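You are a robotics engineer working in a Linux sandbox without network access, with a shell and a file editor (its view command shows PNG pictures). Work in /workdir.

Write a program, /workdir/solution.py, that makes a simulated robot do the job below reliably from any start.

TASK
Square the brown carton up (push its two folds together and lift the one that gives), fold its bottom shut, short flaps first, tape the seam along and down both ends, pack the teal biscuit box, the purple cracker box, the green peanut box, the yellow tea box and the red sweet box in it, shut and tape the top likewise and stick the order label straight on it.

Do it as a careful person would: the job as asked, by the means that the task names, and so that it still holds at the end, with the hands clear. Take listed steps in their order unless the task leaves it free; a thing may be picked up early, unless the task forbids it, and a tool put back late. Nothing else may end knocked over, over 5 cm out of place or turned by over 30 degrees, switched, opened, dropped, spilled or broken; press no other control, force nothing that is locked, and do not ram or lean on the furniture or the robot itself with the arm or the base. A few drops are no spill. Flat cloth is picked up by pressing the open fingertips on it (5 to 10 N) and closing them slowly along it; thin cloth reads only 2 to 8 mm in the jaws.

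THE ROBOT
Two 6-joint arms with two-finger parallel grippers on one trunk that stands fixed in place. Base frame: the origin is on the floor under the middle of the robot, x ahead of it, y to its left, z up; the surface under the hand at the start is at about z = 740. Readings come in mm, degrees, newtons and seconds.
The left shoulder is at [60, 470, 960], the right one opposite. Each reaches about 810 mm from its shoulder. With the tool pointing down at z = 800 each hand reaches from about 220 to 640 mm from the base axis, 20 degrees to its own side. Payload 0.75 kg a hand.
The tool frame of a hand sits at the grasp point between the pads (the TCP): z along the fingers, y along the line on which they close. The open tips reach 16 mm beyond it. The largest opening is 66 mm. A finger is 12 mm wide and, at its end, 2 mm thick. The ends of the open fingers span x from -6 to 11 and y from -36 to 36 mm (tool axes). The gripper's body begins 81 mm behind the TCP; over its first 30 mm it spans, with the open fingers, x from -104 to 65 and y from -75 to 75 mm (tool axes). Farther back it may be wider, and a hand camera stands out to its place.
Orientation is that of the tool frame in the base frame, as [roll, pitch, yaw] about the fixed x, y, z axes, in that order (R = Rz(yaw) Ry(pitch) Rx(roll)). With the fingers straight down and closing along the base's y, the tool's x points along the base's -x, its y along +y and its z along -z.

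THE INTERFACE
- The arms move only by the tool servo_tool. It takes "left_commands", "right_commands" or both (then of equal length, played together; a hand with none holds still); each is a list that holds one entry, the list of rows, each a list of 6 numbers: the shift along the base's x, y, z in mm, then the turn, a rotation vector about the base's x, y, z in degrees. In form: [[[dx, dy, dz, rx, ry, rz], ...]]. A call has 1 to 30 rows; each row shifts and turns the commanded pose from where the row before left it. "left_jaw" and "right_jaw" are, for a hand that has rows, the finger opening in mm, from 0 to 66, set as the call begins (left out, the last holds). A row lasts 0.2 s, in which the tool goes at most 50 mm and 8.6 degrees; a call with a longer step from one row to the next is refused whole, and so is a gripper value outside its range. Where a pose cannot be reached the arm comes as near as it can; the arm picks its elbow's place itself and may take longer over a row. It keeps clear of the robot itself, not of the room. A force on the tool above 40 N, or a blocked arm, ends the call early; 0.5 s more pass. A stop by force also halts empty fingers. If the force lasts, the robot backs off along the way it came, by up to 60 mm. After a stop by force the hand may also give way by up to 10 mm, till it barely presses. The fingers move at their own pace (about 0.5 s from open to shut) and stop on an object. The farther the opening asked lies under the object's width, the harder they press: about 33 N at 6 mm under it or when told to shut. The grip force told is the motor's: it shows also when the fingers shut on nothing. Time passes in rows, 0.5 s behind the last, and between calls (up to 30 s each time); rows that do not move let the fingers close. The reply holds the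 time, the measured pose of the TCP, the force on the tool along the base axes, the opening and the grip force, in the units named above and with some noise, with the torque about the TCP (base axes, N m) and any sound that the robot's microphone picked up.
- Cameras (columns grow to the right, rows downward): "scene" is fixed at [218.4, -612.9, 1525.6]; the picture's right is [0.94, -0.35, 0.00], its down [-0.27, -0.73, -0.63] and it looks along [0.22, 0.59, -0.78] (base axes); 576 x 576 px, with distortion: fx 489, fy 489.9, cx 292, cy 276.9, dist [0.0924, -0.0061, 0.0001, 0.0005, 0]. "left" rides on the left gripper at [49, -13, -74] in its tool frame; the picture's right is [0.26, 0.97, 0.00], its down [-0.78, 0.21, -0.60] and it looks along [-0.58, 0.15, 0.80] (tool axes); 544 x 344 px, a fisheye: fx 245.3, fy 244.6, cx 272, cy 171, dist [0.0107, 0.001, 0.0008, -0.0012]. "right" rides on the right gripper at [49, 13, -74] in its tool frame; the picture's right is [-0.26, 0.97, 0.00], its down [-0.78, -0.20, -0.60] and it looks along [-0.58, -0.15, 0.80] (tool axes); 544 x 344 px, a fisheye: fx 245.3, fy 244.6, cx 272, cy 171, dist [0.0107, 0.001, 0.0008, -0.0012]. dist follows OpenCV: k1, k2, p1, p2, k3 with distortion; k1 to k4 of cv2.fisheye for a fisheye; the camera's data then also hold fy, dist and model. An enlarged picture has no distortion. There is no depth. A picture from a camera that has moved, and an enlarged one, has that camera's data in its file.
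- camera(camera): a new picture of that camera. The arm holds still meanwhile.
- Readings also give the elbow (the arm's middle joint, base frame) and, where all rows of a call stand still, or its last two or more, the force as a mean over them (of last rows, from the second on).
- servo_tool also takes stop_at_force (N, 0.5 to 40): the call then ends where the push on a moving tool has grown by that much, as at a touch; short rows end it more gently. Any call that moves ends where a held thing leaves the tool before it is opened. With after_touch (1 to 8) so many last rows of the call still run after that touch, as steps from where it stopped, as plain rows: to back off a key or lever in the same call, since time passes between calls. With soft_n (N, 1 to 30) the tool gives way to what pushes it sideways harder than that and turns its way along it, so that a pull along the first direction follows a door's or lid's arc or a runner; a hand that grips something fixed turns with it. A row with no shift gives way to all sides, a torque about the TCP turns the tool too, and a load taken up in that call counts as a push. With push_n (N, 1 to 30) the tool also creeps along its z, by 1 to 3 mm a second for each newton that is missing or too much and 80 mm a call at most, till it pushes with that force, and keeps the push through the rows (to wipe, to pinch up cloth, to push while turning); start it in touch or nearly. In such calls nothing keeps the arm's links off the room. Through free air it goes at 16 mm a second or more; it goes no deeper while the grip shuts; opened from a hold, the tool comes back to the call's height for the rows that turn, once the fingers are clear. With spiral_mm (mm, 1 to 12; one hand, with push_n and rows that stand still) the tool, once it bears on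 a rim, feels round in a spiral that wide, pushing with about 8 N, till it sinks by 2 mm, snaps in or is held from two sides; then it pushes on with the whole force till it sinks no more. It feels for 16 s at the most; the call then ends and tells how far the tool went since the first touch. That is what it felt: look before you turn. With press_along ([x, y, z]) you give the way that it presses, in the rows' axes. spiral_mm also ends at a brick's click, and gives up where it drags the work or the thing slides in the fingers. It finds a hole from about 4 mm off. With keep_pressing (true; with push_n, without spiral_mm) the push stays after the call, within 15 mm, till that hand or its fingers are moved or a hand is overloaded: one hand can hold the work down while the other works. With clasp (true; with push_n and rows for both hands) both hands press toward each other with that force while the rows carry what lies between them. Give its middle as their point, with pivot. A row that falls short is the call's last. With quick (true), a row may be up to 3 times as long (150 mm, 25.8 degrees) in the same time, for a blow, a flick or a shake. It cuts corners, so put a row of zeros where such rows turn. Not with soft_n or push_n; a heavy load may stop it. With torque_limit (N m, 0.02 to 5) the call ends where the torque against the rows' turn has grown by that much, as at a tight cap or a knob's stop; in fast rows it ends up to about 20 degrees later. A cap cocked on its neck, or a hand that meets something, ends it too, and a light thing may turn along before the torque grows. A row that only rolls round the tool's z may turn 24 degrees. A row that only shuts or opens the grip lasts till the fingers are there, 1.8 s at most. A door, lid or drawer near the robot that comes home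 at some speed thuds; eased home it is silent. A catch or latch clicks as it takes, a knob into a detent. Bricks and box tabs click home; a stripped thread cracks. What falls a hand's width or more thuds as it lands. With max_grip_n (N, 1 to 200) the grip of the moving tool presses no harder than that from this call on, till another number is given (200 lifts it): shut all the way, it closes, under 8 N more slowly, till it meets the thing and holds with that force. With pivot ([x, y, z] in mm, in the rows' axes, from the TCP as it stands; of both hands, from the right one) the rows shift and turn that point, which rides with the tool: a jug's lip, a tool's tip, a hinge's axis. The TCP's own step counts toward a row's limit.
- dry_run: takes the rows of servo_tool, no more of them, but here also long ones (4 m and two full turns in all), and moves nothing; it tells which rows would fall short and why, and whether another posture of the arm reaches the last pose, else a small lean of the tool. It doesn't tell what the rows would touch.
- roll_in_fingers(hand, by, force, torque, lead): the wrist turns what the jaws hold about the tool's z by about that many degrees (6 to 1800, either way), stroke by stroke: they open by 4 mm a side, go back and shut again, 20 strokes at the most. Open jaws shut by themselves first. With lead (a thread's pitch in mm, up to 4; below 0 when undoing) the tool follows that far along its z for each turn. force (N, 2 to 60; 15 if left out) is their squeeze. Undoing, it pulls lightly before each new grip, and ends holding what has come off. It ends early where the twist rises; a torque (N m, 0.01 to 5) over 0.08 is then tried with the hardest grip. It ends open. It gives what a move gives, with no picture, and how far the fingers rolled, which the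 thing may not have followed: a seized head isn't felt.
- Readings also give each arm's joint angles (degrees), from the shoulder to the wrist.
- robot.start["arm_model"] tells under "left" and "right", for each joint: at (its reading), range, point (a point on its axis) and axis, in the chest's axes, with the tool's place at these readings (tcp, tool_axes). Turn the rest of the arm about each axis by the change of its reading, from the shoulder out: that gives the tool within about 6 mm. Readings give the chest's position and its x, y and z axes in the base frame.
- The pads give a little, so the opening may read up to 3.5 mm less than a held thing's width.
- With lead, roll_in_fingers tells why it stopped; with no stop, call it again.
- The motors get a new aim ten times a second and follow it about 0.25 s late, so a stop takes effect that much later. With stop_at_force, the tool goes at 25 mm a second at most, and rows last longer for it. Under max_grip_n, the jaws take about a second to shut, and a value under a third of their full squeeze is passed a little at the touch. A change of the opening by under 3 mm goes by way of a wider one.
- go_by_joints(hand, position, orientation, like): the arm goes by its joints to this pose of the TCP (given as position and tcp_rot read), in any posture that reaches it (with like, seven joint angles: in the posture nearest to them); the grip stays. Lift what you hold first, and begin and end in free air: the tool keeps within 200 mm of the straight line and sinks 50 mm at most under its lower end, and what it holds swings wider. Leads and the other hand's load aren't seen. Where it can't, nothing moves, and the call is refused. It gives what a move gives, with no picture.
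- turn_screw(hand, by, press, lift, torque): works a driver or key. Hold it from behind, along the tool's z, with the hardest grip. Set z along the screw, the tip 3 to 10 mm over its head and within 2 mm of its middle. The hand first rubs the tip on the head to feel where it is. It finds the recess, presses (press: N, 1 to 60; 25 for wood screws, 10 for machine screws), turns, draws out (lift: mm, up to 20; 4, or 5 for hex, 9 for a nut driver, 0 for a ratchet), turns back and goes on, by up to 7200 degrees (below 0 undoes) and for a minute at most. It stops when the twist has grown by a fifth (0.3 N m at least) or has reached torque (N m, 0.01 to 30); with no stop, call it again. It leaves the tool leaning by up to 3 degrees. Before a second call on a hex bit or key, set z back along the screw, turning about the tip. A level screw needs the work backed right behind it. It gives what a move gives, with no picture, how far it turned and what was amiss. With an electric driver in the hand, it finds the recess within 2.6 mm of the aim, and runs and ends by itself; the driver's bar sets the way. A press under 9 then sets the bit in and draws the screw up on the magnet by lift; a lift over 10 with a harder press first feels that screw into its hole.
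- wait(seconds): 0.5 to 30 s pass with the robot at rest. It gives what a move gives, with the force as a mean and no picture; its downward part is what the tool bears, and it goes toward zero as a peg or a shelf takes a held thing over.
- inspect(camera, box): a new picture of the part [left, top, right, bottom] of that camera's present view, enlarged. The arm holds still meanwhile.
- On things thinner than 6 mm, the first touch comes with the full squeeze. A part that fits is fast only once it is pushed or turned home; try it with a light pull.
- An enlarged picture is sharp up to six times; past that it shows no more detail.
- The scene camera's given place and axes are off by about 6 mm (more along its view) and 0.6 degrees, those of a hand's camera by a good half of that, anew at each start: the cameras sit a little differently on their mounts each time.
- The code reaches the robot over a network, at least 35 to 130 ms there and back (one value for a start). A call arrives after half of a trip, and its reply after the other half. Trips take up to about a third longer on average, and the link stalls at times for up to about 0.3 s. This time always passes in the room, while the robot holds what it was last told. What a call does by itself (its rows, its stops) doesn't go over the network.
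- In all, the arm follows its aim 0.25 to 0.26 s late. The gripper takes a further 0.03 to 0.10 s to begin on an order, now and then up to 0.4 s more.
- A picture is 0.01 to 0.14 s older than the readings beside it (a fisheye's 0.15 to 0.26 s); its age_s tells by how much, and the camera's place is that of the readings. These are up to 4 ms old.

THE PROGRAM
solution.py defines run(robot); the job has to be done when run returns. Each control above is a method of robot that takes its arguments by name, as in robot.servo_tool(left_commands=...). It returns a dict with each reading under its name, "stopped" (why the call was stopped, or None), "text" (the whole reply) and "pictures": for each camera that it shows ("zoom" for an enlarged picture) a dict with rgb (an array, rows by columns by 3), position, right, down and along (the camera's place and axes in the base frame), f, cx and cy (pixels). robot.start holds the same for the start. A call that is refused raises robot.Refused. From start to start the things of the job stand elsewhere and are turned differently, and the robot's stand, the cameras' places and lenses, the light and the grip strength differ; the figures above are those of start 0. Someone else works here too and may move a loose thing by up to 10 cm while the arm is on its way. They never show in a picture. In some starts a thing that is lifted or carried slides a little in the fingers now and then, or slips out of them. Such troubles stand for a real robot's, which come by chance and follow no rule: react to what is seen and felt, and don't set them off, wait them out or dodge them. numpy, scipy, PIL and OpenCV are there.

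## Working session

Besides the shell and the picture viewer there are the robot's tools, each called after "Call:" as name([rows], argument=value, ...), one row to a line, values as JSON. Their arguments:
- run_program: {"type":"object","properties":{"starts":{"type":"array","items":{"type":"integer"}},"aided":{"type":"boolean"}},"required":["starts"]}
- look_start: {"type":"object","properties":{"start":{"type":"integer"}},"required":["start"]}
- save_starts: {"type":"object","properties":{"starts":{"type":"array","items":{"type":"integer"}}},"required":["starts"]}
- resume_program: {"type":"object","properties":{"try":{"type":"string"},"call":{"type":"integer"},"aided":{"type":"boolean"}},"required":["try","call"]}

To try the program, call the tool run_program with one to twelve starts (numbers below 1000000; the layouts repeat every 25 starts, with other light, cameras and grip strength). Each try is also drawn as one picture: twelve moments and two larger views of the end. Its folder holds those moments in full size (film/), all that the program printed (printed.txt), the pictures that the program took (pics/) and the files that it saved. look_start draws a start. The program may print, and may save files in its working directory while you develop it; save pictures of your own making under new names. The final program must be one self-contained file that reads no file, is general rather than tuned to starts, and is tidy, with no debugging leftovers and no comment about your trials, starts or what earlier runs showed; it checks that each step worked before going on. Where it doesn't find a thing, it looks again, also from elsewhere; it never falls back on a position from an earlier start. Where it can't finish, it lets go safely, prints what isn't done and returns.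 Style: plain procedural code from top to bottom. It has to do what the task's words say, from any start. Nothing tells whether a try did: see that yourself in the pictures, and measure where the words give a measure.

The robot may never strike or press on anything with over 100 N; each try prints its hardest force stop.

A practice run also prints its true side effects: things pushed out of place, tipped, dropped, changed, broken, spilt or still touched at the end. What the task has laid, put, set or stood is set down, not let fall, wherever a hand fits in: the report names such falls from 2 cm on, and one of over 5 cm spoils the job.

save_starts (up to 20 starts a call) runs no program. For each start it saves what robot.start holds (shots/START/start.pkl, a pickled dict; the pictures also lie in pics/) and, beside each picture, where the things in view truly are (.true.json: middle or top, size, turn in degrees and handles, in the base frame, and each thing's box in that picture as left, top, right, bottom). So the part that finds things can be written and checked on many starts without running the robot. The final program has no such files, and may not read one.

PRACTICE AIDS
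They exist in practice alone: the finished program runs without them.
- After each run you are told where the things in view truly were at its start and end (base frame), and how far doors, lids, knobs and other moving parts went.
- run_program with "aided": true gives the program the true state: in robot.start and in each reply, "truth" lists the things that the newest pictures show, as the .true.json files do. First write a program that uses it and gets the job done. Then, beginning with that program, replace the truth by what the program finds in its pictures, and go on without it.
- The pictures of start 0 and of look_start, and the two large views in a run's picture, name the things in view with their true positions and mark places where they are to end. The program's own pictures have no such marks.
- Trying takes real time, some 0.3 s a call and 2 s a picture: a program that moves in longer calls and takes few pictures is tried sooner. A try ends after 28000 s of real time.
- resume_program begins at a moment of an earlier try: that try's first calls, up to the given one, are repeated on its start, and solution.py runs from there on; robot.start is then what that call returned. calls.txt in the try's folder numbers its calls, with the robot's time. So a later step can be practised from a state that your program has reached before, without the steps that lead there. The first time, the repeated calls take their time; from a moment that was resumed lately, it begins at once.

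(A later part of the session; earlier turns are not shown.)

```bash
cd /workdir; cat src/15_room.py src/20_calib.py
```

```text
# ---------------------------------------------------------------- keeping clear of things

def block(T, size):
    return SimpleNamespace(pose=T, half=vec(*size) / 2)


def between(low, high):
    return block(pose((vec(*low) + high) / 2), vec(*high) - low)


def placed(T, blocks):
    return [block(T @ b.pose, 2 * b.half) for b in blocks]


def surface(blocks, step=17):
    """Points all over the blocks."""
    points = [np.zeros((0, 3))]
    for b in blocks:
        grid = np.array(list(itertools.product(*(np.linspace(-1, 1, math.ceil(2 * h / step) + 1) for h in b.half))))
        points.append(apply(b.pose, grid[(np.abs(grid) == 1).any(1)] * b.half))
    return np.vstack(points)


def furniture():
    poster = pose((810, 0, 850), frame((-0.87, 0, 0.49), (0, 1, 0)))
    return {"table": [between((255, -1500, TABLE - 100), (1000, 1500, TABLE))],
            "bench": [between((-300, -900, 0), (172, 900, 832))],
            "poster": placed(poster, [between((-130, -1500, -100), (260, 1500, 0))])}


def hand_blocks(arm):
    """The gripper's body with both cameras and the wrist, in the tool frame."""
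    return [between((-23, -75, -99), (19, 75, -75)), between((-40, -22, -135), (28, 22, -95)),
            block(pose((-90, 0, -116), ry(24)), (48, 50, 26)), between((-70, -12, -135), (-40, 12, -112)),
            block(pose((40, 13 * MIRROR[arm], -83)), (46, 22, 20)), between((-34, -34, -222), (34, 34, -135))]


@functools.cache
def hand_points(arm, jaw):
    fingers = [(x, side * (jaw / 2 + y), 16 - back) for back in range(0, 90, 8) for side in (-1, 1)
               for x in (-3 - min(0.38 * back, 26), 8 + min(0.27 * back, 18))
               for y in (0.07 * back, 2 + min(0.42 * back, 22))]
    return np.vstack([fingers, surface(hand_blocks(arm))])


def arm_blocks(arm, q, jaw):
    """The whole arm with its load, in the base frame."""
    T, joints, axes = chain(arm, q)
    links = [block(pose((a + b) / 2, frame(b - a, axes[1])), (width, width, norm(b - a) + 40))
             for a, b, width in ((joints[1], joints[2], 90), (joints[2], joints[3], 60))]
    fingers = [between((-6 - x, -jaw / 2 - y, z - 30), (10 + x, jaw / 2 + y, z))
               for x, y, z in ((6, 10, 16), (16, 20, -14), (20, 24, -44))]
    return links + placed(T, hand_blocks(arm) + fingers + S.load[arm].blocks)


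def stacked(blocks):
    poses = np.array([b.pose for b in blocks])
    return poses[:, :3, :3], np.einsum("bji,bj->bi", poses[:, :3, :3], poses[:, :3, 3]), np.array([b.half for b in blocks])


def obstacles(arm, ignore=()):
    other = ARMS[arm == "left"]
    room = {**S.room, other: arm_blocks(other, S.q[other], opening(other))}
    return stacked([b for name, blocks in room.items() if name not in ignore for b in blocks])


def distances(points, stack):
    """For each of the stacked blocks the distance of the nearest point; negative inside."""
    axes, centres, half = stack
    out = np.abs(points @ axes - centres[:, None]) - half[:, None]
    return (norm(np.maximum(out, 0)) + np.minimum(out.max(-1), 0)).min(1)


def free_round(name, blocks):
    """How far a thing would be from the others if it took up these blocks."""
    others = [b for thing, parts in S.room.items() if thing not in (name, "table") for b in parts]
    return distances(surface(blocks, 25), stacked(others)).min()


def clearance(arm, q, stack, jaw, load=EMPTY):
    T, joints, _ = chain(arm, q)
    points = apply(T, np.vstack([hand_points(arm, round(jaw)), load.points]))
    near = distances(points[::12], stack) < 110
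    hand = distances(points, [part[near] for part in stack]).min(initial=60)
    return min(hand, distances(np.linspace(joints[2], joints[3], 8), stack).min() - 32)


def follow(arm, q, way):
    """The joint angles along straight lines through the poses, or None where the arm cannot do that smoothly."""
    path = [q]
    for start, end in zip(way, way[1:]):
        step = difference(start, end)
        count = math.ceil(max(norm(step[:3]) / 25, norm(step[3:]) / 8, 1))
        for t in np.arange(1, count + 1) / count:
            path.append(nearest(arm, stepped(start, step * t), path[-1]))
            if path[-1] is None or np.abs(path[-1] - path[-2]).max() > 30:
                return None
    return path


def ease(path):
    """How far, in degrees, a path keeps from the joints' limits, the straight elbow and the straight wrist."""
    path = np.array(path)
    return min(margin(path), path[:, 2].min() - ELBOW_OFFSET - 12, 2 * np.abs(path[:, 4]).min() - 10)


def choose(arm, options, jaw, ignore=(), load=EMPTY, least=3):
    """The best of several options, each with a way of poses and a cost; None if the arm can follow none of them.

    The option is given its first and last joint angles and a score.
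    """
    stack, paths, best = obstacles(arm, ignore), [], None
    for option in options:
        for q in solutions(arm, option.way[0]):
            path = follow(arm, q, option.way) if ease([q]) > 4 else None
            if path and ease(path) > 4:
                paths.append((min(ease(path), 14) - 0.02 * (abs(q[3]) + abs(q[5]) / 2) - option.cost, path, option))
    for merit, path, option in sorted(paths, key=lambda entry: -entry[0]):
        if best and merit + 16 <= best.score:
            break
        room = 16
        for q in path[::-1]:
            room = min(room, clearance(arm, q, stack, jaw, load)) if room >= least else room
        if room >= least and (not best or merit + room > best.score):
            best = SimpleNamespace(**vars(option), first=path[0], last=path[-1], score=merit + room)
    return best


def option(way, cost=0.0, **more):
    return SimpleNamespace(way=way, cost=cost, **more)


def route(arm, target, jaw):
    """Joint angles to go through on the way to the target: the shortest clear way over a few likely postures."""
    stack, load, start = obstacles(arm), S.load[arm], S.q[arm]
    ends = [(forward(arm, q)[:3, 3], clearance(arm, q, stack, jaw, load)) for q in (start, target)]

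    def clear(q):
        T = forward(arm, q)
        wanted = min(26, *(room - 3 + 0.12 * norm(T[:3, 3] - at) for at, room in ends))
        return seated(T, load) and clearance(arm, q, stack, jaw, load) > wanted

    def length(a, b):
        return max(norm(forward(arm, a)[:3, 3] - forward(arm, b)[:3, 3]), 3.5 * np.abs(a - b).max())

    nodes, random = [start, target], np.random.default_rng(0)
    for q in (start, target):
        T = forward(arm, q)
        ways_out = [UP * 40, UP * 90, UP * 170, UP * 260, -T[:3, 2] * 50, UP * 80 - T[:3, 2] * 100]
        nodes += [nearest(arm, shifted(T, out), q) for out in ways_out]
    for _ in range(70):
        nodes.append(start + (target - start) * random.random() + random.normal((0, -20, 0, 0, 0, 0), (22, 20, 22, 30, 30, 30)))
    nodes = nodes[:2] + [q for q in nodes[2:] + [PARK] if q is not None and ease([q]) > 4 and abs(q[4]) > 20 and clear(q)]
    costs = np.array([[length(a, b) + 40 + 200 * (a[4] * b[4] < 0) for b in nodes] for a in nodes])
    proven = set()
    while True:
        before = dijkstra(costs, indices=1, return_predecessors=True)[1]
        if before[0] < 0:
            raise Trouble(f"the {arm} arm finds no clear way")
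        path = [0]
        while path[-1] != 1:
            path.append(before[path[-1]])
        for i, j in zip(path, path[1:]):
            steps = np.linspace(nodes[i], nodes[j], math.ceil(costs[i, j] / 18) + 1)[1:-1]
            if (i, j) not in proven and not all(map(clear, random.permutation(steps))):
                costs[i, j] = costs[j, i] = np.inf
                break
            proven.add((i, j))
        else:
            return [nodes[i] for i in path[1:]]


def run_way(arm, path, jaw=None, **options):
    """Like go, for a way on which nothing should stop the hand."""
    reason = go(arm, path, jaw, **options)
    if reason:
        raise Trouble(f"the {arm} arm was stopped: {reason}")


def both(left, right, **options):
    reason = move(left, right, **options)
    if reason:
        raise Trouble(f"the arms were stopped: {reason}")


def travel(arm, target, jaw=None, speed=38):
    """Takes the arm through free air to these joint angles. Through the straight wrist it has to go by its joints."""
    way = [S.q[arm]]
    for q in route(arm, target, max(opening(arm), jaw or 0)):
        last = way[-1]
        if last[4] * q[4] < 0:
            shares = sorted(np.clip((vec(-14, 14) - last[4]) / (q[4] - last[4]), 0, 1))
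            before, after = (last + (q - last) * share for share in shares)
            run_way(arm, way[1:] + [before], jaw, speed=speed, turn=speed / 5)
            by_joints(arm, servo_pose(arm, after, np.zeros(3), 0, 0), after)
            way = [after]
        way.append(q)
    run_way(arm, way[1:], jaw, speed=speed, turn=speed / 5)


def hidden(eye, points, blocks, short=4):
    """Which of the points one of the blocks hides from the eye."""
    axes, centres, half = stacked(blocks)
    start, length = (eye @ axes - centres)[:, None], norm(points - eye)
    along = unit(points - eye) @ axes + 1e-9
    middle, spread = -start / along, half[:, None] / np.abs(along)
    enter, leave = (middle - spread).max(-1), (middle + spread).min(-1)
    return ((enter < leave) & (leave > 0) & (enter < length - short)).any(0)


def choose_parking(eye, middle):
    """Each arm is to fold up where it hides least of the table round this y from the fixed camera."""
    work = np.array(list(itertools.product(range(270, 660, 40), middle + np.arange(-420, 341, 40), (760, 930))), float)
    postures = [PARK + (turn, 0, 0, 0, 0, 0) for turn in (0, 20, -20, 40, -40, 55, -60, 70, 85)]
    S.parking = {arm: min(postures, key=lambda q: hidden(eye, work, arm_blocks(arm, q, 66)).sum() + abs(q[0] - PARK[0]) / 10)
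                 for arm in ARMS}


def parked(arm):
    return np.abs(S.q[arm] - S.parking[arm]).max() < 1


def park(*arms):
    for arm in arms:
        if not parked(arm):
            travel(arm, S.parking[arm])


def withdraw(*arms):
    """After a mishap the hands stop pressing, rise clear of what they touch, and park."""
    for arm in arms:
        if not parked(arm):
            here = where(arm)
            ways = [[here, shifted(here, UP * up - here[:3, 2] * back)] for up, back in ((50, 10), (30, 40), (0, 50), (20, 0))]
            paths = filter(None, (follow(arm, S.q[arm], way) for way in ways))
            go(arm, next((path for path in paths if margin(path) > 0), [S.q[arm]]), speed=12)
    park(*arms)


def approach(arm, options, jaw, what, ignore=(), least=3):
    """Takes the arm to the beginning of the best option and returns that."""
    best = choose(arm, options, jaw, ignore, S.load[arm], least)
    if not best:
        raise Trouble(f"the {arm} hand cannot get at {what}")
    travel(arm, best.first, None if S.load[arm].blocks else jaw)
    return best


def load_of(blocks, weight, centre, contact=FINGERTIP, seat=0):
    """What a hand carries, in its tool frame. With seat (1 or -1) its weight has to turn it that way round y."""
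    return SimpleNamespace(blocks=blocks, points=surface(blocks, 22), weight=weight, centre=centre, contact=contact, seat=seat)


def seated(T, load):
    return load.seat * np.cross(T[:3, :3] @ load.centre, -UP * load.weight) @ T[:3, 1] > -90


# ---------------------------------------------------------------- cameras and their calibration

SURVEY = np.array([[29, 32, 60, 0, 86, 91], [79, 9, 124, -77, 73, 161], [56, -9, 141, -53, 79, 38],
                   [67, -4, 126, -80, 66, -12], [27, 29, 72, 32, 82, -8], [10, 37, 66, 59, 88, -140],
                   [-19, -21, 148, 75, 54, -38]], float)
TEXTURED_PLANES = ((pose((0, 0, 770)), (250, 760, -700, 420)),
                   (pose((810, 0, 850), frame((-0.87, 0, 0.49), (0, 1, 0))), (-130, 160, -900, 400)))
OPEN_FINGERS = ([(0, 116), (55, 124), (196, 94), (198, 132), (144, 242), (114, 320), (130, 344), (0, 344)],
                [(349, 132), (332, 160), (351, 260), (356, 344), (544, 344), (534, 236), (505, 216), (470, 214)])


def true_camera(view, offset, mount, scene_error):
    if view.camera == "scene":
        return stepped(view.given, scene_error)
    arm = view.camera
    local = inverse(forward(arm, view.q)) @ view.given
    return forward(arm, view.q + offset[arm]) @ stepped(local, mount[arm])


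def as_view(camera, picture):
    u, _, vt = np.linalg.svd(np.column_stack([picture[k] for k in ("right", "down", "along")]))
    view = SimpleNamespace(camera=camera, rgb=np.ascontiguousarray(picture["rgb"]),
                           given=pose(picture["position"], u @ vt), model=picture.get("model"),
                           dist=picture.get("dist"), centre=vec(picture["cx"], picture["cy"]),
                           focal=vec(picture["f"], picture.get("fy", picture["f"])),
                           q=None if camera == "scene" else read_joints(camera))
    view.pose = true_camera(view, S.offset, S.mount, S.scene_error)
    view.free = np.ones(view.rgb.shape[:2], np.uint8)
    if view.model == "fisheye":
        free = cv2.circle(0 * view.free, (272, 171), 266, 1, -1)
        cv2.fillPoly(free, [np.array(finger) for finger in OPEN_FINGERS], 0)
        view.free = free if camera == "left" else free[:, ::-1].copy()
    return view


def look(camera):
    return as_view(camera, call("camera", camera=camera)["pictures"][camera])


def distortion(view, r):
    """The factor by which the lens stretches the radius r."""
    if not view.model:
        return 1 + 0 * r
    k = view.dist if view.model == "fisheye" else (view.dist[0], view.dist[1], view.dist[4], 0)
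    r2 = r * r
    return 1 + r2 * (k[0] + r2 * (k[1] + r2 * (k[2] + r2 * k[3])))


def project(view, points):
    """Picture coordinates; pixel (0, 0) has its middle at (0, 0)."""
    p = (np.asarray(points, float) - view.pose[:3, 3]) @ view.pose[:3, :3]
    across = np.hypot(p[..., 0], p[..., 1]) + 1e-9
    r = np.minimum(np.arctan2(across, p[..., 2]), 1.5)
    if view.model != "fisheye":
        r = np.tan(np.minimum(r, 1.1))
    return p[..., :2] * (r * distortion(view, r) / across)[..., None] * view.focal + view.centre - 0.5


def local_rays(view, pixels):
    p = (np.asarray(pixels, float) + 0.5 - view.centre) / view.focal
    seen = r = norm(p) + 1e-9
    for _ in range(6):
        r = seen / distortion(view, r)
    angle = r if view.model == "fisheye" else np.arctan(r)
    return np.concatenate([p * (np.sin(angle) / seen)[..., None], np.cos(angle)[..., None]], -1)


def rays(view, pixels):
    return local_rays(view, pixels) @ view.pose[:3, :3].T


def sample(image, pixels, smooth=cv2.INTER_LINEAR):
    """The image's values at these places; zero outside it."""
    flat = pixels.reshape(-1, 2).astype(np.float32)
    padded = np.vstack([flat, np.zeros((1024 - len(flat) % 1024, 2), np.float32)]).reshape(-1, 1024, 2)
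    values = cv2.remap(image, padded, None, smooth).reshape(-1, *image.shape[2:])
    return values[:len(flat)].reshape(*pixels.shape[:-1], *image.shape[2:])


def plane_features(view, plane, extent, step=1.2):
    """Keypoints of the picture as it would look from straight above the plane."""
    x, y = np.meshgrid(np.arange(extent[0], extent[1], step), np.arange(extent[3], extent[2], -step))
    points = apply(plane, np.dstack([x, y, 0 * x]))
    pixels = project(view, points)
    flat = sample(cv2.cvtColor(view.rgb, cv2.COLOR_RGB2GRAY), pixels, cv2.INTER_CUBIC)
    usable = sample(view.free, pixels, cv2.INTER_NEAREST) * (unit(view.pose[:3, 3] - points) @ plane[:3, 2] > 0.3)
    sift = cv2.SIFT_create(1200, contrastThreshold=0.02)
    keys, marks = sift.detectAndCompute(flat, cv2.erode(usable, np.ones((7, 7))))
    if marks is None:
        keys, marks = [], np.zeros((0, 128), np.float32)
    at = (np.array([k.pt for k in keys]).reshape(-1, 2) - 0.25) * step
    points = apply(plane, np.column_stack([extent[0] + at[:, 0], extent[3] - at[:, 1], 0 * at[:, 0]]))
    return SimpleNamespace(points=points, rays=local_rays(view, project(view, points)),
                           marks=np.sqrt(marks / marks.sum(1, keepdims=True)), turns=vec(*[k.angle for k in keys]))


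def matched_points(views, features, strict):
    """Points seen in three or more views: for each sighting its view, its point's number, its ray and its place."""
    first = np.cumsum([0] + [len(f.points) for f in features])
    links = [np.zeros((0, 2), int)]
    for (i, a), (j, b) in itertools.combinations(enumerate(features), 2):
        if min(len(a.points), len(b.points)) < 5:
            continue
        alike = a.marks @ b.marks.T
        alike[norm(a.points[:, None] - b.points) > (60 if strict else 130)] = 0
        alike[np.abs(wrap(a.turns[:, None] - b.turns)) > 25] = 0
        if strict:
            A, B = views[i].pose, views[j].pose
            planes = unit(np.cross(A[:3, 3] - B[:3, 3], a.rays @ A[:3, :3].T))
            alike[np.abs(planes @ B[:3, :3] @ b.rays.T) > 0.015] = 0
        partner, (second, best) = alike.argmax(1), np.partition(alike, -2, axis=1)[:, -2:].T
        good = (alike.argmax(0)[partner] == np.arange(len(partner))) & (1 - best < 0.5 * (1 - np.maximum(second, 0.8)))
        if good.sum() >= 4:
            links.append(np.column_stack([first[i] + np.flatnonzero(good), first[j] + partner[good]]))
    links = np.vstack(links)
    label = connected_components(coo_matrix((np.ones(len(links)), links.T), shape=(first[-1],) * 2), False)[1]
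    kept = np.flatnonzero(np.bincount(label)[label] >= 3)
    return (np.searchsorted(first, kept, "right") - 1, label[kept],
            np.vstack([f.rays for f in features])[kept], np.vstack([f.points for f in features])[kept])


def adjust(views, bundle, heights=None):
    """Fits joint offsets, camera mounts and points to the sightings. Returns the sightings' errors in pixels."""
    def cameras(x, among):
        return [true_camera(v, dict(zip(ARMS, (x[:6], x[6:12]))), dict(zip(ARMS, (x[12:18], x[18:24]))), x[24:])
                for v in among]

    spread = np.r_[[1, 1, 1, 3, 3, 3] * 2, [2.5, 2.5, 2.5, 0.3, 0.3, 0.3] * 2, [8, 8, 8, 0.6, 0.6, 0.6]] / 2
    x = np.concatenate([*S.offset.values(), *S.mount.values(), S.scene_error])
    view_of, point_of, points = bundle.view, bundle.point, bundle.points
    side = unit(np.cross(bundle.rays, (0, 1, 0)))
    sides = np.stack([side, np.cross(bundle.rays, side)], 1) * 245
    for n in range(18):
        poses = np.array(cameras(x, views))
        moves = np.array([[difference(a, b) * 100 for a, b in zip(poses, cameras(x + 0.01 * e, views))]
                          for e in np.eye(30)]).transpose(1, 2, 0)
        axes = np.einsum("nij,nkj->nki", poses[view_of, :3, :3], sides)
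        line = points[point_of] - poses[view_of, :3, 3]
        miss = np.einsum("nki,ni->nk", axes, unit(line))
        weight = (1 + (norm(miss) / max(0.7, 20 * 0.6 ** n)) ** 2) ** (-0.5 if n < 7 else -1)
        by_point = (axes - miss[..., None] * unit(line)[:, None]) * (weight / norm(line))[:, None, None]
        by_turn = np.radians(np.cross(axes, unit(line)[:, None])) * weight[:, None, None]
        by_x = np.concatenate([-by_point, by_turn], 2) @ moves[view_of]
        errors = miss * weight[:, None]
        own, mixed = np.tile(np.eye(3) * 1e-5, (len(points), 1, 1)), np.zeros((len(points), 3, 30))
        pull = np.zeros((len(points), 3))
        np.add.at(own, point_of, by_point.transpose(0, 2, 1) @ by_point)
        np.add.at(mixed, point_of, by_point.transpose(0, 2, 1) @ by_x)
        np.add.at(pull, point_of, np.einsum("nki,nk->ni", by_point, errors))
        if heights is not None:
            known = heights > 0
            own[known, 2, 2] += 0.5
            pull[known, 2] += 0.5 * (points[known, 2] - heights[known])
        own = np.linalg.inv(own)
        flat = by_x.reshape(-1, 30)
        normal = flat.T @ flat + np.diag(spread ** -2.0) - mixed.reshape(-1, 30).T @ (own @ mixed).reshape(-1, 30)
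        slope = flat.T @ errors.ravel() + x / spread ** 2 - np.einsum("nij,ni->j", own @ mixed, pull)
        step = -np.linalg.solve(normal, slope)
        x = x + step
        points -= np.einsum("nij,nj->ni", own, pull + mixed @ step)
    S.offset, S.mount, S.scene_error = dict(zip(ARMS, (x[:6], x[6:12]))), dict(zip(ARMS, (x[12:18], x[18:24]))), x[24:]
    for view, T in zip(views, cameras(x, views)):
        view.pose = T
    return norm(miss)


def calibrate(views):
    """Finds the joints' zero errors and the cameras' true places from what the views have in common."""
    features = [[plane_features(view, *plane) for view in views] for plane in TEXTURED_PLANES]
    for strict in (False, True):
        found = [matched_points(views, of_plane, strict) for of_plane in features]
        labels = np.concatenate([2 * f[1] + k for k, f in enumerate(found)])
        view_of, _, directions, places = (np.concatenate(part) for part in zip(*found))
        point_of = np.unique(labels, return_inverse=True)[1]
        if len(point_of) < 200:
            raise Trouble("the pictures have too little in common to calibrate the arms")
        points = np.array([np.median(places[point_of == k], 0) for k in range(point_of.max() + 1)])
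        bundle = SimpleNamespace(view=view_of, point=point_of, rays=directions, points=points)
        bundle.errors = adjust(views, bundle)
    return bundle


def survey(middle):
    """Pictures of the table, whose things lie round this y, from both hands in very different postures."""
    views, turn = [], vec(np.clip(-middle / 10, -5, 25), 0, 0, 0, 0, 0)
    for q in SURVEY:
        both(q + turn, q - turn, speed=45, turn=8, jaws=dict.fromkeys(ARMS, 66), hold=1)
        views += [look(arm) for arm in ARMS]
    both(*S.parking.values(), speed=45, turn=8)
    return views + [S.scene]


def close_up(point, size):
    """An enlarged picture from the fixed camera of a place that is this wide."""
    half = min(size / 2 * S.scene.focal[0] / norm(point - S.scene.pose[:3, 3]), 287)
    u, v = np.clip(project(S.scene, point), half, 576 - half)
    box = [int(u - half), int(v - half), int(u + half), int(v + half)]
    return as_view("scene", call("inspect", camera="scene", box=box)["pictures"]["zoom"])


def views_of(point, size):
    """New pictures from those cameras that have the place in sight."""
    views = []
    for arm in ARMS:
        x, y, z = apply(inverse(where(arm)), point) - (49, 0, -74)
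        if norm((x, y, z)) < 620 and unit((x, y, z)) @ (-0.58, -0.15 * MIRROR[arm], 0.8) > 0.55:
            views.append(look(arm))
    return views + [close_up(point, size)]
```

```bash
cd /workdir; cat src/30_things.py src/40_square.py src/60_flaps.py
```

```text
# ---------------------------------------------------------------- the things
# A standing carton's frame lies on the table under its middle: u (x) along it to the left, v (y) towards the robot.

HALF_LONG, HALF_WIDE, HEIGHT, CARD, FLAP = 113.5, 78.5, 115, 3.5, 76
LEGS = 74  # how much higher it stands while it is bottom up, on its open top flaps
RIGHT_END, LEFT_END, NEAR, FAR = range(4)
SIDES = ((180, 111.75, 109, 144), (0, 111.75, 109, 144), (90, 76.75, 113, 214), (-90, 76.75, 113, 214))  # way out, reach, hinge height, width
BOXES = {"teal": vec(115, 50, 36), "green": vec(90, 45, 34), "yellow": vec(80, 52, 42),
         "purple": vec(110, 48, 40), "red": vec(70, 40, 26)}  # in the best order for packing
LABEL, LABEL_HEIGHT = vec(114, 76), 815
ROLL, ROLLER, ROLLER_RADIUS, GUN_HEIGHT = vec(35.5, 8.5, 0), vec(141.5, -50.5, 0), 12, 769
GUN = [block(pose(ROLL - UP * 2, rz(a)), (106, 42, 54)) for a in (0, 45, 90, 135)] + [
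    between((-154, -28, -15), (-33, -7, 15)), between((129, -62, -29), (153, -24, 29)), between((60, -55, -29), (135, -20, 25))]


def on_table(x, y, turn, height=0):
    return pose((x, y, TABLE + height), rz(turn))


def turn_of(T):
    return heading(T[:3, 0])


def standing(W, legs, flaps=(0, 0, 0, 0)):
    return SimpleNamespace(pose=W, legs=legs, flaps=list(flaps))


def flap_frame(carton, side, angle):
    """On the middle of a flap's hinge: x out of its outer face, z towards its free edge."""
    way_out, reach, height, _ = SIDES[side]
    return carton.pose @ pose(UP * (carton.legs + height), rz(way_out)) @ pose((reach, 0, 0), ry(-angle))


def carton_blocks(carton):
    blocks = [block(carton.pose @ pose(UP * (carton.legs + CARD)), (2 * HALF_LONG, 2 * HALF_WIDE, 2 * CARD))]
    for side, angle in enumerate(carton.flaps):
        height, width = carton.legs + SIDES[side][2], SIDES[side][3]
        blocks.append(block(flap_frame(carton, side, 0) @ pose(-UP * height / 2), (CARD, width + 13, height)))
        blocks.append(block(flap_frame(carton, side, angle) @ pose(UP * FLAP / 2), (CARD, width, FLAP)))
    return blocks


def note_carton(carton):
    S.carton, S.room["carton"] = carton, carton_blocks(carton)
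    return carton


def note_box(name, T):
    S.boxes[name], S.room[name] = T, [block(T, S.sizes[name])]
    return T


def note_gun(G):
    S.gun, S.room["gun"] = G, placed(G, GUN)
    return G


def note_neighbours(G):
    """The things of another job stand to the right of the gun: a low tray in front, taller parts behind it."""
    y = G[1, 3]
    S.room["neighbours"] = [between((200, -1200, 700), (900, y - 90, 792)), between((480, -1200, 700), (900, y - 108, 862))]


def note_label(L):
    """The label's frame has x along it, away from the end that overhangs the feeder."""
    S.label, S.room["feeder"] = L, placed(L, [between((-36, -58, -75), (88, 58, 0)), between((-57, -38, -2), (0, 38, 0))])
    return L


def tube_walls(tube):
    """The four walls of the lying carton, flaps included: each with x along the tube and z outwards."""
    rise = vec(0, -cos(tube.angle), sin(tube.angle)) * 150
    corners = [vec(0, 110, CARD), vec(0, -110, CARD), vec(0, -110, CARD) + rise, vec(0, 110, CARD) + rise]
    return [(tube.pose @ pose((a + b) / 2, frame(np.cross((1, 0, 0), b - a), b - a)), norm(b - a))
            for a, b in zip(corners, corners[1:] + corners[:1])]


def note_tube(tube):
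    S.tube = tube
    S.room["carton"] = [block(T @ pose(UP * CARD / 2), (HEIGHT + 2 * LEGS, width, CARD)) for T, width in tube_walls(tube)]
    return tube


# ---------------------------------------------------------------- squaring the carton up
# A lying carton's frame is on the table under its lowest wall, with x towards its top end and y towards the left fold.
# Its angle is that of the short walls: 2 when flat, 90 when square. Flat, it gives only if the fingertips' edges
# bear on the folds right between the two layers of card; pressed higher or lower, it lifts as a whole.

TIP_CORNERS = np.array([(x, y, 16) for x in (-3, 8) for y in (-2, 2)], float)
FINGER_SIDE = vec(-5.4, 0, 9.8)
OPENING = ((2, 12), (7, 17), (14, 20), (24, 18), (32, 11), (40, 7), (50, 5), (60, 4), (70, 4), (82, 3))  # angle, squeeze
LANDING_GAP, OVERFOLDING = 7, (88, 100, 112, 124, 135)


def shoved(angle, give):
    """How far the carton has gone to the right by this angle. At first the right hand shoves it up to the left one."""
    return give * np.interp(angle, (40, 82), (0, 1)) - LANDING_GAP


def opening_angles(tube):
    return [tube.angle] + [angle for angle, _ in OPENING if angle > tube.angle + 3]


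@functools.cache
def leaning_away(angle, towards, least, roll):
    """The left hand's steepest orientation in which its body clears the wall at this angle."""
    for tilt in range(least, 50, 3):
        R = aim(towards, tilt, roll)
        body = apply(tip(vec(0, 0, 0), R), surface(hand_blocks("left")))
        if (body[body[:, 2] < 160 * sin(angle)] @ vec(0, sin(angle), cos(angle))).min(initial=0) > -4:
            break
    return R


def left_fold_way(tube, give, along, towards, tilt, roll):
    """The closed fingertips stand against the left fold and lean away from the wall as it rises."""
    def at(angle, gap=0.0):
        R = leaning_away(min(round(angle, -1) + 10, 85), towards, tilt, roll)
        corners, height = TIP_CORNERS @ R.T, np.interp(angle, (40, 50, 82), (0, 4, 10) if give else (0, 0, 0))
        fold = 110 + CARD * sin(angle) - height * cos(angle) - shoved(angle, give)
        return tube.pose @ pose(vec(along, fold + gap, height) - (0, corners[:, 1].min(), corners[:, 2].min()), R)

    landing = at(tube.angle)
    return [shifted(landing, UP * 70), landing, *map(at, opening_angles(tube)), shifted(at(82, 30), UP * 70)]


def right_fold_way(tube, give, along, towards, first_tilt, last_tilt):
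    """The side of the closed fingers takes the right fold up, leans over it, and presses it on past square and back."""
    def at(angle, gap=0.0):
        tilt = np.interp(angle, (24, 45, 62, 82, 112, 135), (first_tilt, 2, -16, -25, -27, last_tilt))
        R = ry(-np.interp(angle, (100, 135), (0, 20))) @ aim(np.interp(angle, (24, 100), (towards, 85)), tilt)
        height = 2 * CARD + 150 * sin(angle) - np.interp(tube.angle, (4, 10), (0, 5))
        return tube.pose @ tip(vec(along, -110 - 150 * cos(angle) - shoved(angle, give) - gap, height), R, FINGER_SIDE)

    landing = at(tube.angle, 2 * LANDING_GAP + 1)
    past = map(at, opening_angles(tube) + [*OVERFOLDING, 120, 100, 85])
    return [shifted(landing, UP * 70), landing, *past, shifted(at(85, 40), UP * 50)]


def right_fold_options(tube):
    options = []
    for give, along, towards, first, last in itertools.product((0, 50, 100, 150), (-10, -36, 25), (85, 72), (23, 17), (-27, -12)):
        cost = give / 12 + abs(along + 15) / 10 + (85 - towards) / 8 + (23 - first) / 4 + (last + 27) / 3
        options.append(option(right_fold_way(tube, give, along, towards, first, last), cost, give=give, along=along))
    return options


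def left_fold_options(tube, give, middle):
    options = []
    for along, towards, roll in itertools.product((42, 20, -2, -24, -44), (-100, -86, -72, -60), (0, 180)):
        cost = abs(along - middle - 15) / 10 + ((towards + 86) / 11) ** 2 + roll / 120
        options.append(option(left_fold_way(tube, give, along, towards, 22 if roll else 25, roll), cost))
    return options


def squaring_score(tube):
    right = choose("right", right_fold_options(tube), 0, ["carton", "table", "left"], least=2)
    left = right and choose("left", left_fold_options(tube, right.give, right.along), 0, ["carton", "table", "right"], least=2)
    return min(left.score, right.score) if left else -math.inf


def dragging_options(tube, place):
    """The right hand's spread fingertips press on the flat carton and take it along."""
    options = []
    for across, towards, tilt in itertools.product((-80, -130), (0, 30, 60), (15, 30)):
        press = tip(vec(0, across, 12), aim(towards, tilt))
        way = [shifted(tube.pose @ press, UP * 50), tube.pose @ press, place @ press, shifted(place @ press, UP * 50)]
        options.append(option(way, tilt / 10 - across / 25))
    return options


def squaring_place(tube):
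    """The flat carton where it lies or, if the hands hardly get at its folds there, at a better place nearby, if any."""
    best, best_score, places = tube, squaring_score(tube), []
    turns = [turn for turn in range(-24, 25, 8) if abs(turn) < 10 or abs(turn_of(tube.pose) + turn) < 10]
    for x, y, turn in itertools.product((20, 0, -35, -70), (0, -15, 15, -30, 30, -45, 55), turns) if best_score < 6 else ():
        step = vec(x, y, 0, 0, 0, turn)
        swept = [placed(stepped(tube.pose, step * t), [between((-132, -260, 0), (132, 110, 12))])[0] for t in (0.5, 1)]
        moved = SimpleNamespace(pose=stepped(tube.pose, step), angle=tube.angle)
        if free_round("carton", swept) > 9 and apply(moved.pose, (0, -75, 0))[0] > 335:
            places.append((3 + norm(step[:3]) / 20 + abs(turn) / 8, moved))
    for cost, moved in sorted(places, key=lambda entry: entry[0]):
        if best_score < 12 - cost and (score := min(squaring_score(moved), 14) - cost) > best_score:
            best, best_score = moved, score
    return best if best_score > -math.inf else None


def clear_left_fold():
    """Carries the box that lies nearest to the left fold elsewhere."""
    name = min(S.boxes, key=lambda name: norm(S.boxes[name][:3, 3] - apply(S.tube.pose, (0, 130, 0))))
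    S.room["kept free"] = placed(S.tube.pose, [between((-132, -260, -8), (132, 160, 0))])
    try:
        carry_nearer(name, ARMS)
    finally:
        del S.room["kept free"]
    park(*ARMS)


def drag_tube(tube):
    above, start, end, away = approach("right", dragging_options(S.tube, tube.pose), 60, "the flat carton", ["carton"]).way
    run_way("right", [shifted(start, UP * 10), pressing(start, -UP * 7)], speed=12, hold=1)
    pull = unit(end[:3, 3] - start[:3, 3] + 1e-6) * 3
    run_way("right", [pressing(end, pull - UP * 7), end, away], speed=9, turn=3)
    note_tube(tube)
    park("right")


def touch_down(targets):
    """Lowers the fingertips till something holds them up. Tells for each hand how far above its target that is."""
    above = dict.fromkeys(targets, 2.5)
    for k in range(5):
        before = above
        both(*(pressing(shifted(targets[arm], UP * (before[arm] - 2.5)), -UP * 3) if arm in targets else None for arm in ARMS), speed=6, hold=1)
        above = {arm: where(arm)[2, 3] - targets[arm][2, 3] for arm in targets}
        if k and all(before[arm] - above[arm] < 1 for arm in targets):
            break
    return above


def most_force(arm, direction):
    """The force that the soft arm can bring up without its command running too far ahead."""
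    rest, pushing = (servo_pose(arm, S.q[arm], direction * newtons, 0, 0) for newtons in (0, 10))
    return 10 * 47 / norm((pushing - rest)[:3, 3])


def finger_distance():
    return norm(apply(where("left"), FINGERTIP) - apply(where("right"), FINGER_SIDE))


def square_up():
    """Squeezes the two folds and lifts the right one. The card springs back, so it is folded past square and held."""
    tube = S.tube
    best = approach("right", right_fold_options(tube), 0, "the right fold", ["carton", "table"], least=-3)
    left = approach("left", left_fold_options(tube, best.give, best.along), 0, "the left fold", ["carton", "table"], least=-3).way
    right, across, angles, flat = best.way, tube.pose[:3, 1], opening_angles(tube), tube.angle < 5
    both(shifted(left[1], UP * 18), shifted(right[1], UP * 18), speed=20)
    settle(*ARMS)
    on_table = shifted(right[1], UP * (TABLE - apply(right[1], TIP_CORNERS)[:, 2].min()))
    above = touch_down({"left": left[1], **({"right": on_table} if flat else {})})
    mark(f"landed {above}")
    if max(above.values()) > 6:
        raise Trouble("a fingertip did not come down beside the fold")
    left = [shifted(T, UP * above["left"]) for T in left]
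    right = [shifted(T, UP * (above["right"] + S.fold_height) * flat) for T in right] if flat else right
    both(pressing(left[1], -UP * 5), [shifted(right[1], UP), shifted(right[1], across * 3)], speed=5)
    settle("right", within=0.7)
    run_way("right", pressing(right[2], across * 5), speed=5, hold=2)
    mark("shoved")
    left, right = ([shifted(T, (where(arm) - way[2])[:3, 3] * (1, 1, 0)) for T in way] for arm, way in zip(ARMS, (left, right)))
    line = unit((apply(left[2], FINGERTIP) - apply(right[2], FINGER_SIDE)) * (1, 1, 0))
    squeezes = np.minimum(np.interp(angles, *zip(*OPENING)), most_force("right", line))
    for k, (angle, f) in enumerate(zip(angles, squeezes)):
        down = 3 + 0.4 * f if angle < 45 or not best.give else 0
        both(pressing(left[2 + k], -line * min(0.7 * f + 1, most_force("left", line)) - UP * down),
             pressing(right[2 + k], line * f - UP * (2 if angle < 5 else max(0, angle - 24) * f / 40)), speed=7, turn=4, hold=k == 0)
        mark(f"opening {angle} {f:.0f} {finger_distance():.1f}")
        if k == 0:
            closed = finger_distance()
        if flat and angle <= 24 and finger_distance() < 355:
            S.fold_height -= 1.4
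            raise Trouble("a fingertip slid over the fold")
        if flat and angle == 24 and finger_distance() > closed - 4:
            S.fold_height += 1
            both(pressing(left[2], -line * 4 - UP * 5), pressing(right[2], line * 5), speed=12)
            raise Trouble("the carton lifted without opening")
    square, *past, back1, back2, back3, away = right[2 + len(angles):]
    run_way("right", pressing(square, across * 3 - UP * 14), speed=8, hold=1)
    mark("pressed")
    run_way("left", left[-1], speed=20)
    S.room["carton"] = placed(tube.pose, [between((-132, -114 - best.give, 0), (132, 120 - best.give, 157))])
    park("left")
    for T in past:
        run_way("right", pressing(T, across - UP * 10), speed=10, turn=3)
        mark("past")
    call("wait", seconds=8)
    run_way("right", [back1, back2, back3, away], speed=12)
    mark("squared")
    note_tube(SimpleNamespace(pose=tube.pose @ pose((0, LANDING_GAP - best.give, 0)), angle=88))
    park("right")


# ---------------------------------------------------------------- standing it bottom up

HALF_TUBE = HEIGHT / 2 + LEGS
TUBE = 2 * vec(HALF_TUBE, HALF_LONG, HALF_WIDE)


def flap_grasp(oblique, pitch):
    """The fingers above and below the upper bottom flap, relative to the tube's middle."""
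    return about((-108, 0, 76.75), ry(pitch)) @ pose((-108, -15, 76.75), frame((cos(oblique), sin(oblique), 0), (0, 0, -1)))


def standing_options(tube, place):
    """Lifted, the tube comes into line with the fingers. It may land leaning, to rock upright between the loosened fingers."""
    def held_at(angle, share, above, pull):
        K = stepped(tube.pose, difference(tube.pose, place @ pose(R=rz(-90))) * share) @ pose((-HALF_WIDE * share, 0, above))
        K = K @ pose(R=ry(angle)) @ pose((-HALF_TUBE * share, 0, HALF_WIDE))
        return shifted(K, (-pull * sin(180 * share), 0, HALF_TUBE * (1 - share) * sin(angle)))

    options = []
    for oblique, pitch, pull, lean in itertools.product((0, 20, 35), (15, 25), (0, 40), (0, 9, 18)):
        grasp, inline = tube.pose @ pose(UP * HALF_WIDE) @ flap_grasp(oblique, pitch), flap_grasp(oblique, -3)
        swing = [held_at((90 - lean) * t, t, above, pull) @ flap_grasp(oblique, np.interp(t, (0, 0.45), (pitch, -3)))
                 for t, above in ((0, 22), (0.22, 24), (0.45, 24), (0.67, 24), (0.84, 24), (1, 18), (1, 0))]
        upright = pose((held_at(90, 1, 0, 0) @ inline)[:3, 3], swing[-1][:3, :3])
        room = free_round("carton", [block(T @ inverse(inline), TUBE) for T in swing[2:]])
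        if room > 3:
            cost = abs(oblique - 20) / 8 + (pitch - 15) / 3 + pull / 20 + lean / 4 + max(0, 20 - room)
            options.append(option([grasp @ pose((0, 0, -60)), grasp, *swing, upright, upright @ pose((0, 0, -62))], cost, to_tool=inverse(inline)))
    return options


def stand_up(place):
    best = approach("right", standing_options(find_tube(), place), 50, "the bottom flap", ["carton"])
    before, grasp, *swing, down, upright, away = best.way
    settle("right", within=3)
    run_way("right", grasp, speed=18)
    run_way("right", grasp, 0, hold=3)
    mark("pinched")
    S.load["right"] = load_of([block(best.to_tool, TUBE)], 1.5, best.to_tool[:3, 3])
    run_way("right", swing, speed=13, turn=5)
    settle("right", within=3)
    mark("swung")
    run_way("right", down, speed=6, hold=1)
    mark("down")
    S.load["right"] = EMPTY
    run_way("right", [down, down, upright], 26, speed=7)
    run_way("right", upright, 54, hold=1)
    mark("upright")
    run_way("right", away, speed=15)
    note_carton(standing(place, LEGS))


# ---------------------------------------------------------------- folding the flaps
# A finger presses a flap's edge straight down while it follows the edge's arc, so the light carton does not slide.

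def edge_of(carton, side, angle, along, reach=FLAP):
    return apply(flap_frame(carton, side, angle), (CARD / 2, along, reach))


def short_flap_way(carton, side, tilt, across):
    """One of the open fingers leans over the flap's edge and pushes it shut; then the two go down astride its hinge."""
    sign, way = (1 if side == LEFT_END else -1), []
    for angle in (0, 6, 12, 22, 35, 50, 65, 80, 95):
        R = carton.pose[:3, :3] @ ry(-sign * np.interp(angle, (50, 95), (30, 0))) @ aim(-90, tilt)
        back = 18 if angle <= 50 else 0
        face = vec(2.5, -sign * (35 + 0.42 * back), 16 - back)
        way.append(tip(edge_of(carton, side, angle, sign * across, FLAP if back else 57), R, face))
    for u, below in ((90, 12), (92, 35), (101, 35)):
        way.append(carton.pose @ tip(vec(sign * u, across, carton.legs + SIDES[side][2] - below), aim(-90, tilt)))
    return [shifted(way[0], UP * 45), shifted(way[0], UP * 10), *way]


def short_flap_options(carton, side):
    return [option(short_flap_way(carton, side, tilt, across), abs(tilt - 24) / 4) for tilt, across in ((18, -20), (24, -30), (30, -40))]


def fold_short_flap(side):
    """The card springs back, so the flap is squeezed far past shut and held there for a while."""
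    *way, astride, low, squeeze = approach("right", short_flap_options(find_carton(), side), 66, "a short flap", ["carton"]).way
    run_way("right", way[1], speed=15)
    settle("right")
    run_way("right", [pressing(T, -UP * force) for T, force in zip(way[2:], (3, 7, 7, 7, 7, 6, 5, 4, 4))]
            + [pressing(astride, -UP * 5)], speed=8, turn=4)
    mark("astride")
    run_way("right", pressing(low, -UP * 5), 50, speed=8)
    mark("low")
    run_way("right", squeeze, 22, speed=4, hold=3, max_grip_n=15)
    mark("squeezed")
    call("wait", seconds=10)
    run_way("right", [low, astride], 50, speed=8, max_grip_n=200)
    run_way("right", [shifted(astride, UP * 50), shifted(astride, UP * 130)], 66, speed=20)
    S.carton.flaps[side] = 90
    note_carton(S.carton)
    mark("left")


def long_flap_way(carton, side, steepest, skew):
    """The undersides of the spread fingers lie across the flap's edge."""
    way = []
    for angle in (0, 5, 10, 20, 30, 40, 50, 60, 70, *((80, 86) if side == NEAR else (76,))):
        tilt = min(steepest, 134 - angle) if side == NEAR else 60
        edge = edge_of(carton, side, angle, 10 if side == NEAR else -10) - carton.pose[:3, 1] * CARD / 2 * (1 if side == NEAR else -1)
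        way.append(tip(edge, carton.pose[:3, :3] @ aim(-90, tilt) @ rotation(unit((1, 0, 0.27)) * skew), vec(13.4, 0, -4)))
    return [shifted(way[0], UP * 40), shifted(way[0], UP * 10), *way]


def long_flap_options(carton, side):
    return [option(long_flap_way(carton, side, tilt, skew), (84 - tilt) / 4 + abs(skew) / 5)
            for tilt in ((84, 73, 62) if side == NEAR else (84,)) for skew in (0, -12, 12, -22, 22)]


def fold_long_flap(side):
    way = approach("right", long_flap_options(find_carton(), side), 36, "a long flap", ["carton"]).way
    run_way("right", way[1], speed=15)
    settle("right")
    run_way("right", [pressing(way[2], -UP * 3)] + [pressing(T, -UP * 8.5) for T in way[3:]], speed=8, turn=4)
    mark("long")
    if side == NEAR:
        call("wait", seconds=4)
        run_way("right", shifted(way[-2], UP * 110 + S.carton.pose[:3, 1] * 20))
    S.carton.flaps[side] = 50 if side == NEAR else 88
    note_carton(S.carton)


def on_top(carton, u, v, above, towards, tilt):
    return carton.pose @ tip(vec(u, v, carton.legs + HEIGHT + above), aim(towards, tilt))


def holding_options(carton):
    """The left hand's spread fingertips on both long flaps, at the left end."""
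    return [option([on_top(carton, 84, 0, above, 180, tilt) for above in (70, 32, 4, 0)], abs(tilt - 48) / 3) for tilt in (40, 48, 56)]


def hold_flaps():
    way = approach("left", holding_options(find_carton()), 62, "the long flaps", ["carton"]).way
    run_way("left", way[1])
    settle("left")
    run_way("left", [way[2], pressing(way[3], -UP * 18)], speed=10)
    run_way("right", [goal("right"), shifted(goal("right"), UP * 40 - S.carton.pose[:3, 0] * 20)], speed=15)
    S.carton.flaps = [90] * 4
    note_carton(S.carton)
    mark("held")
```

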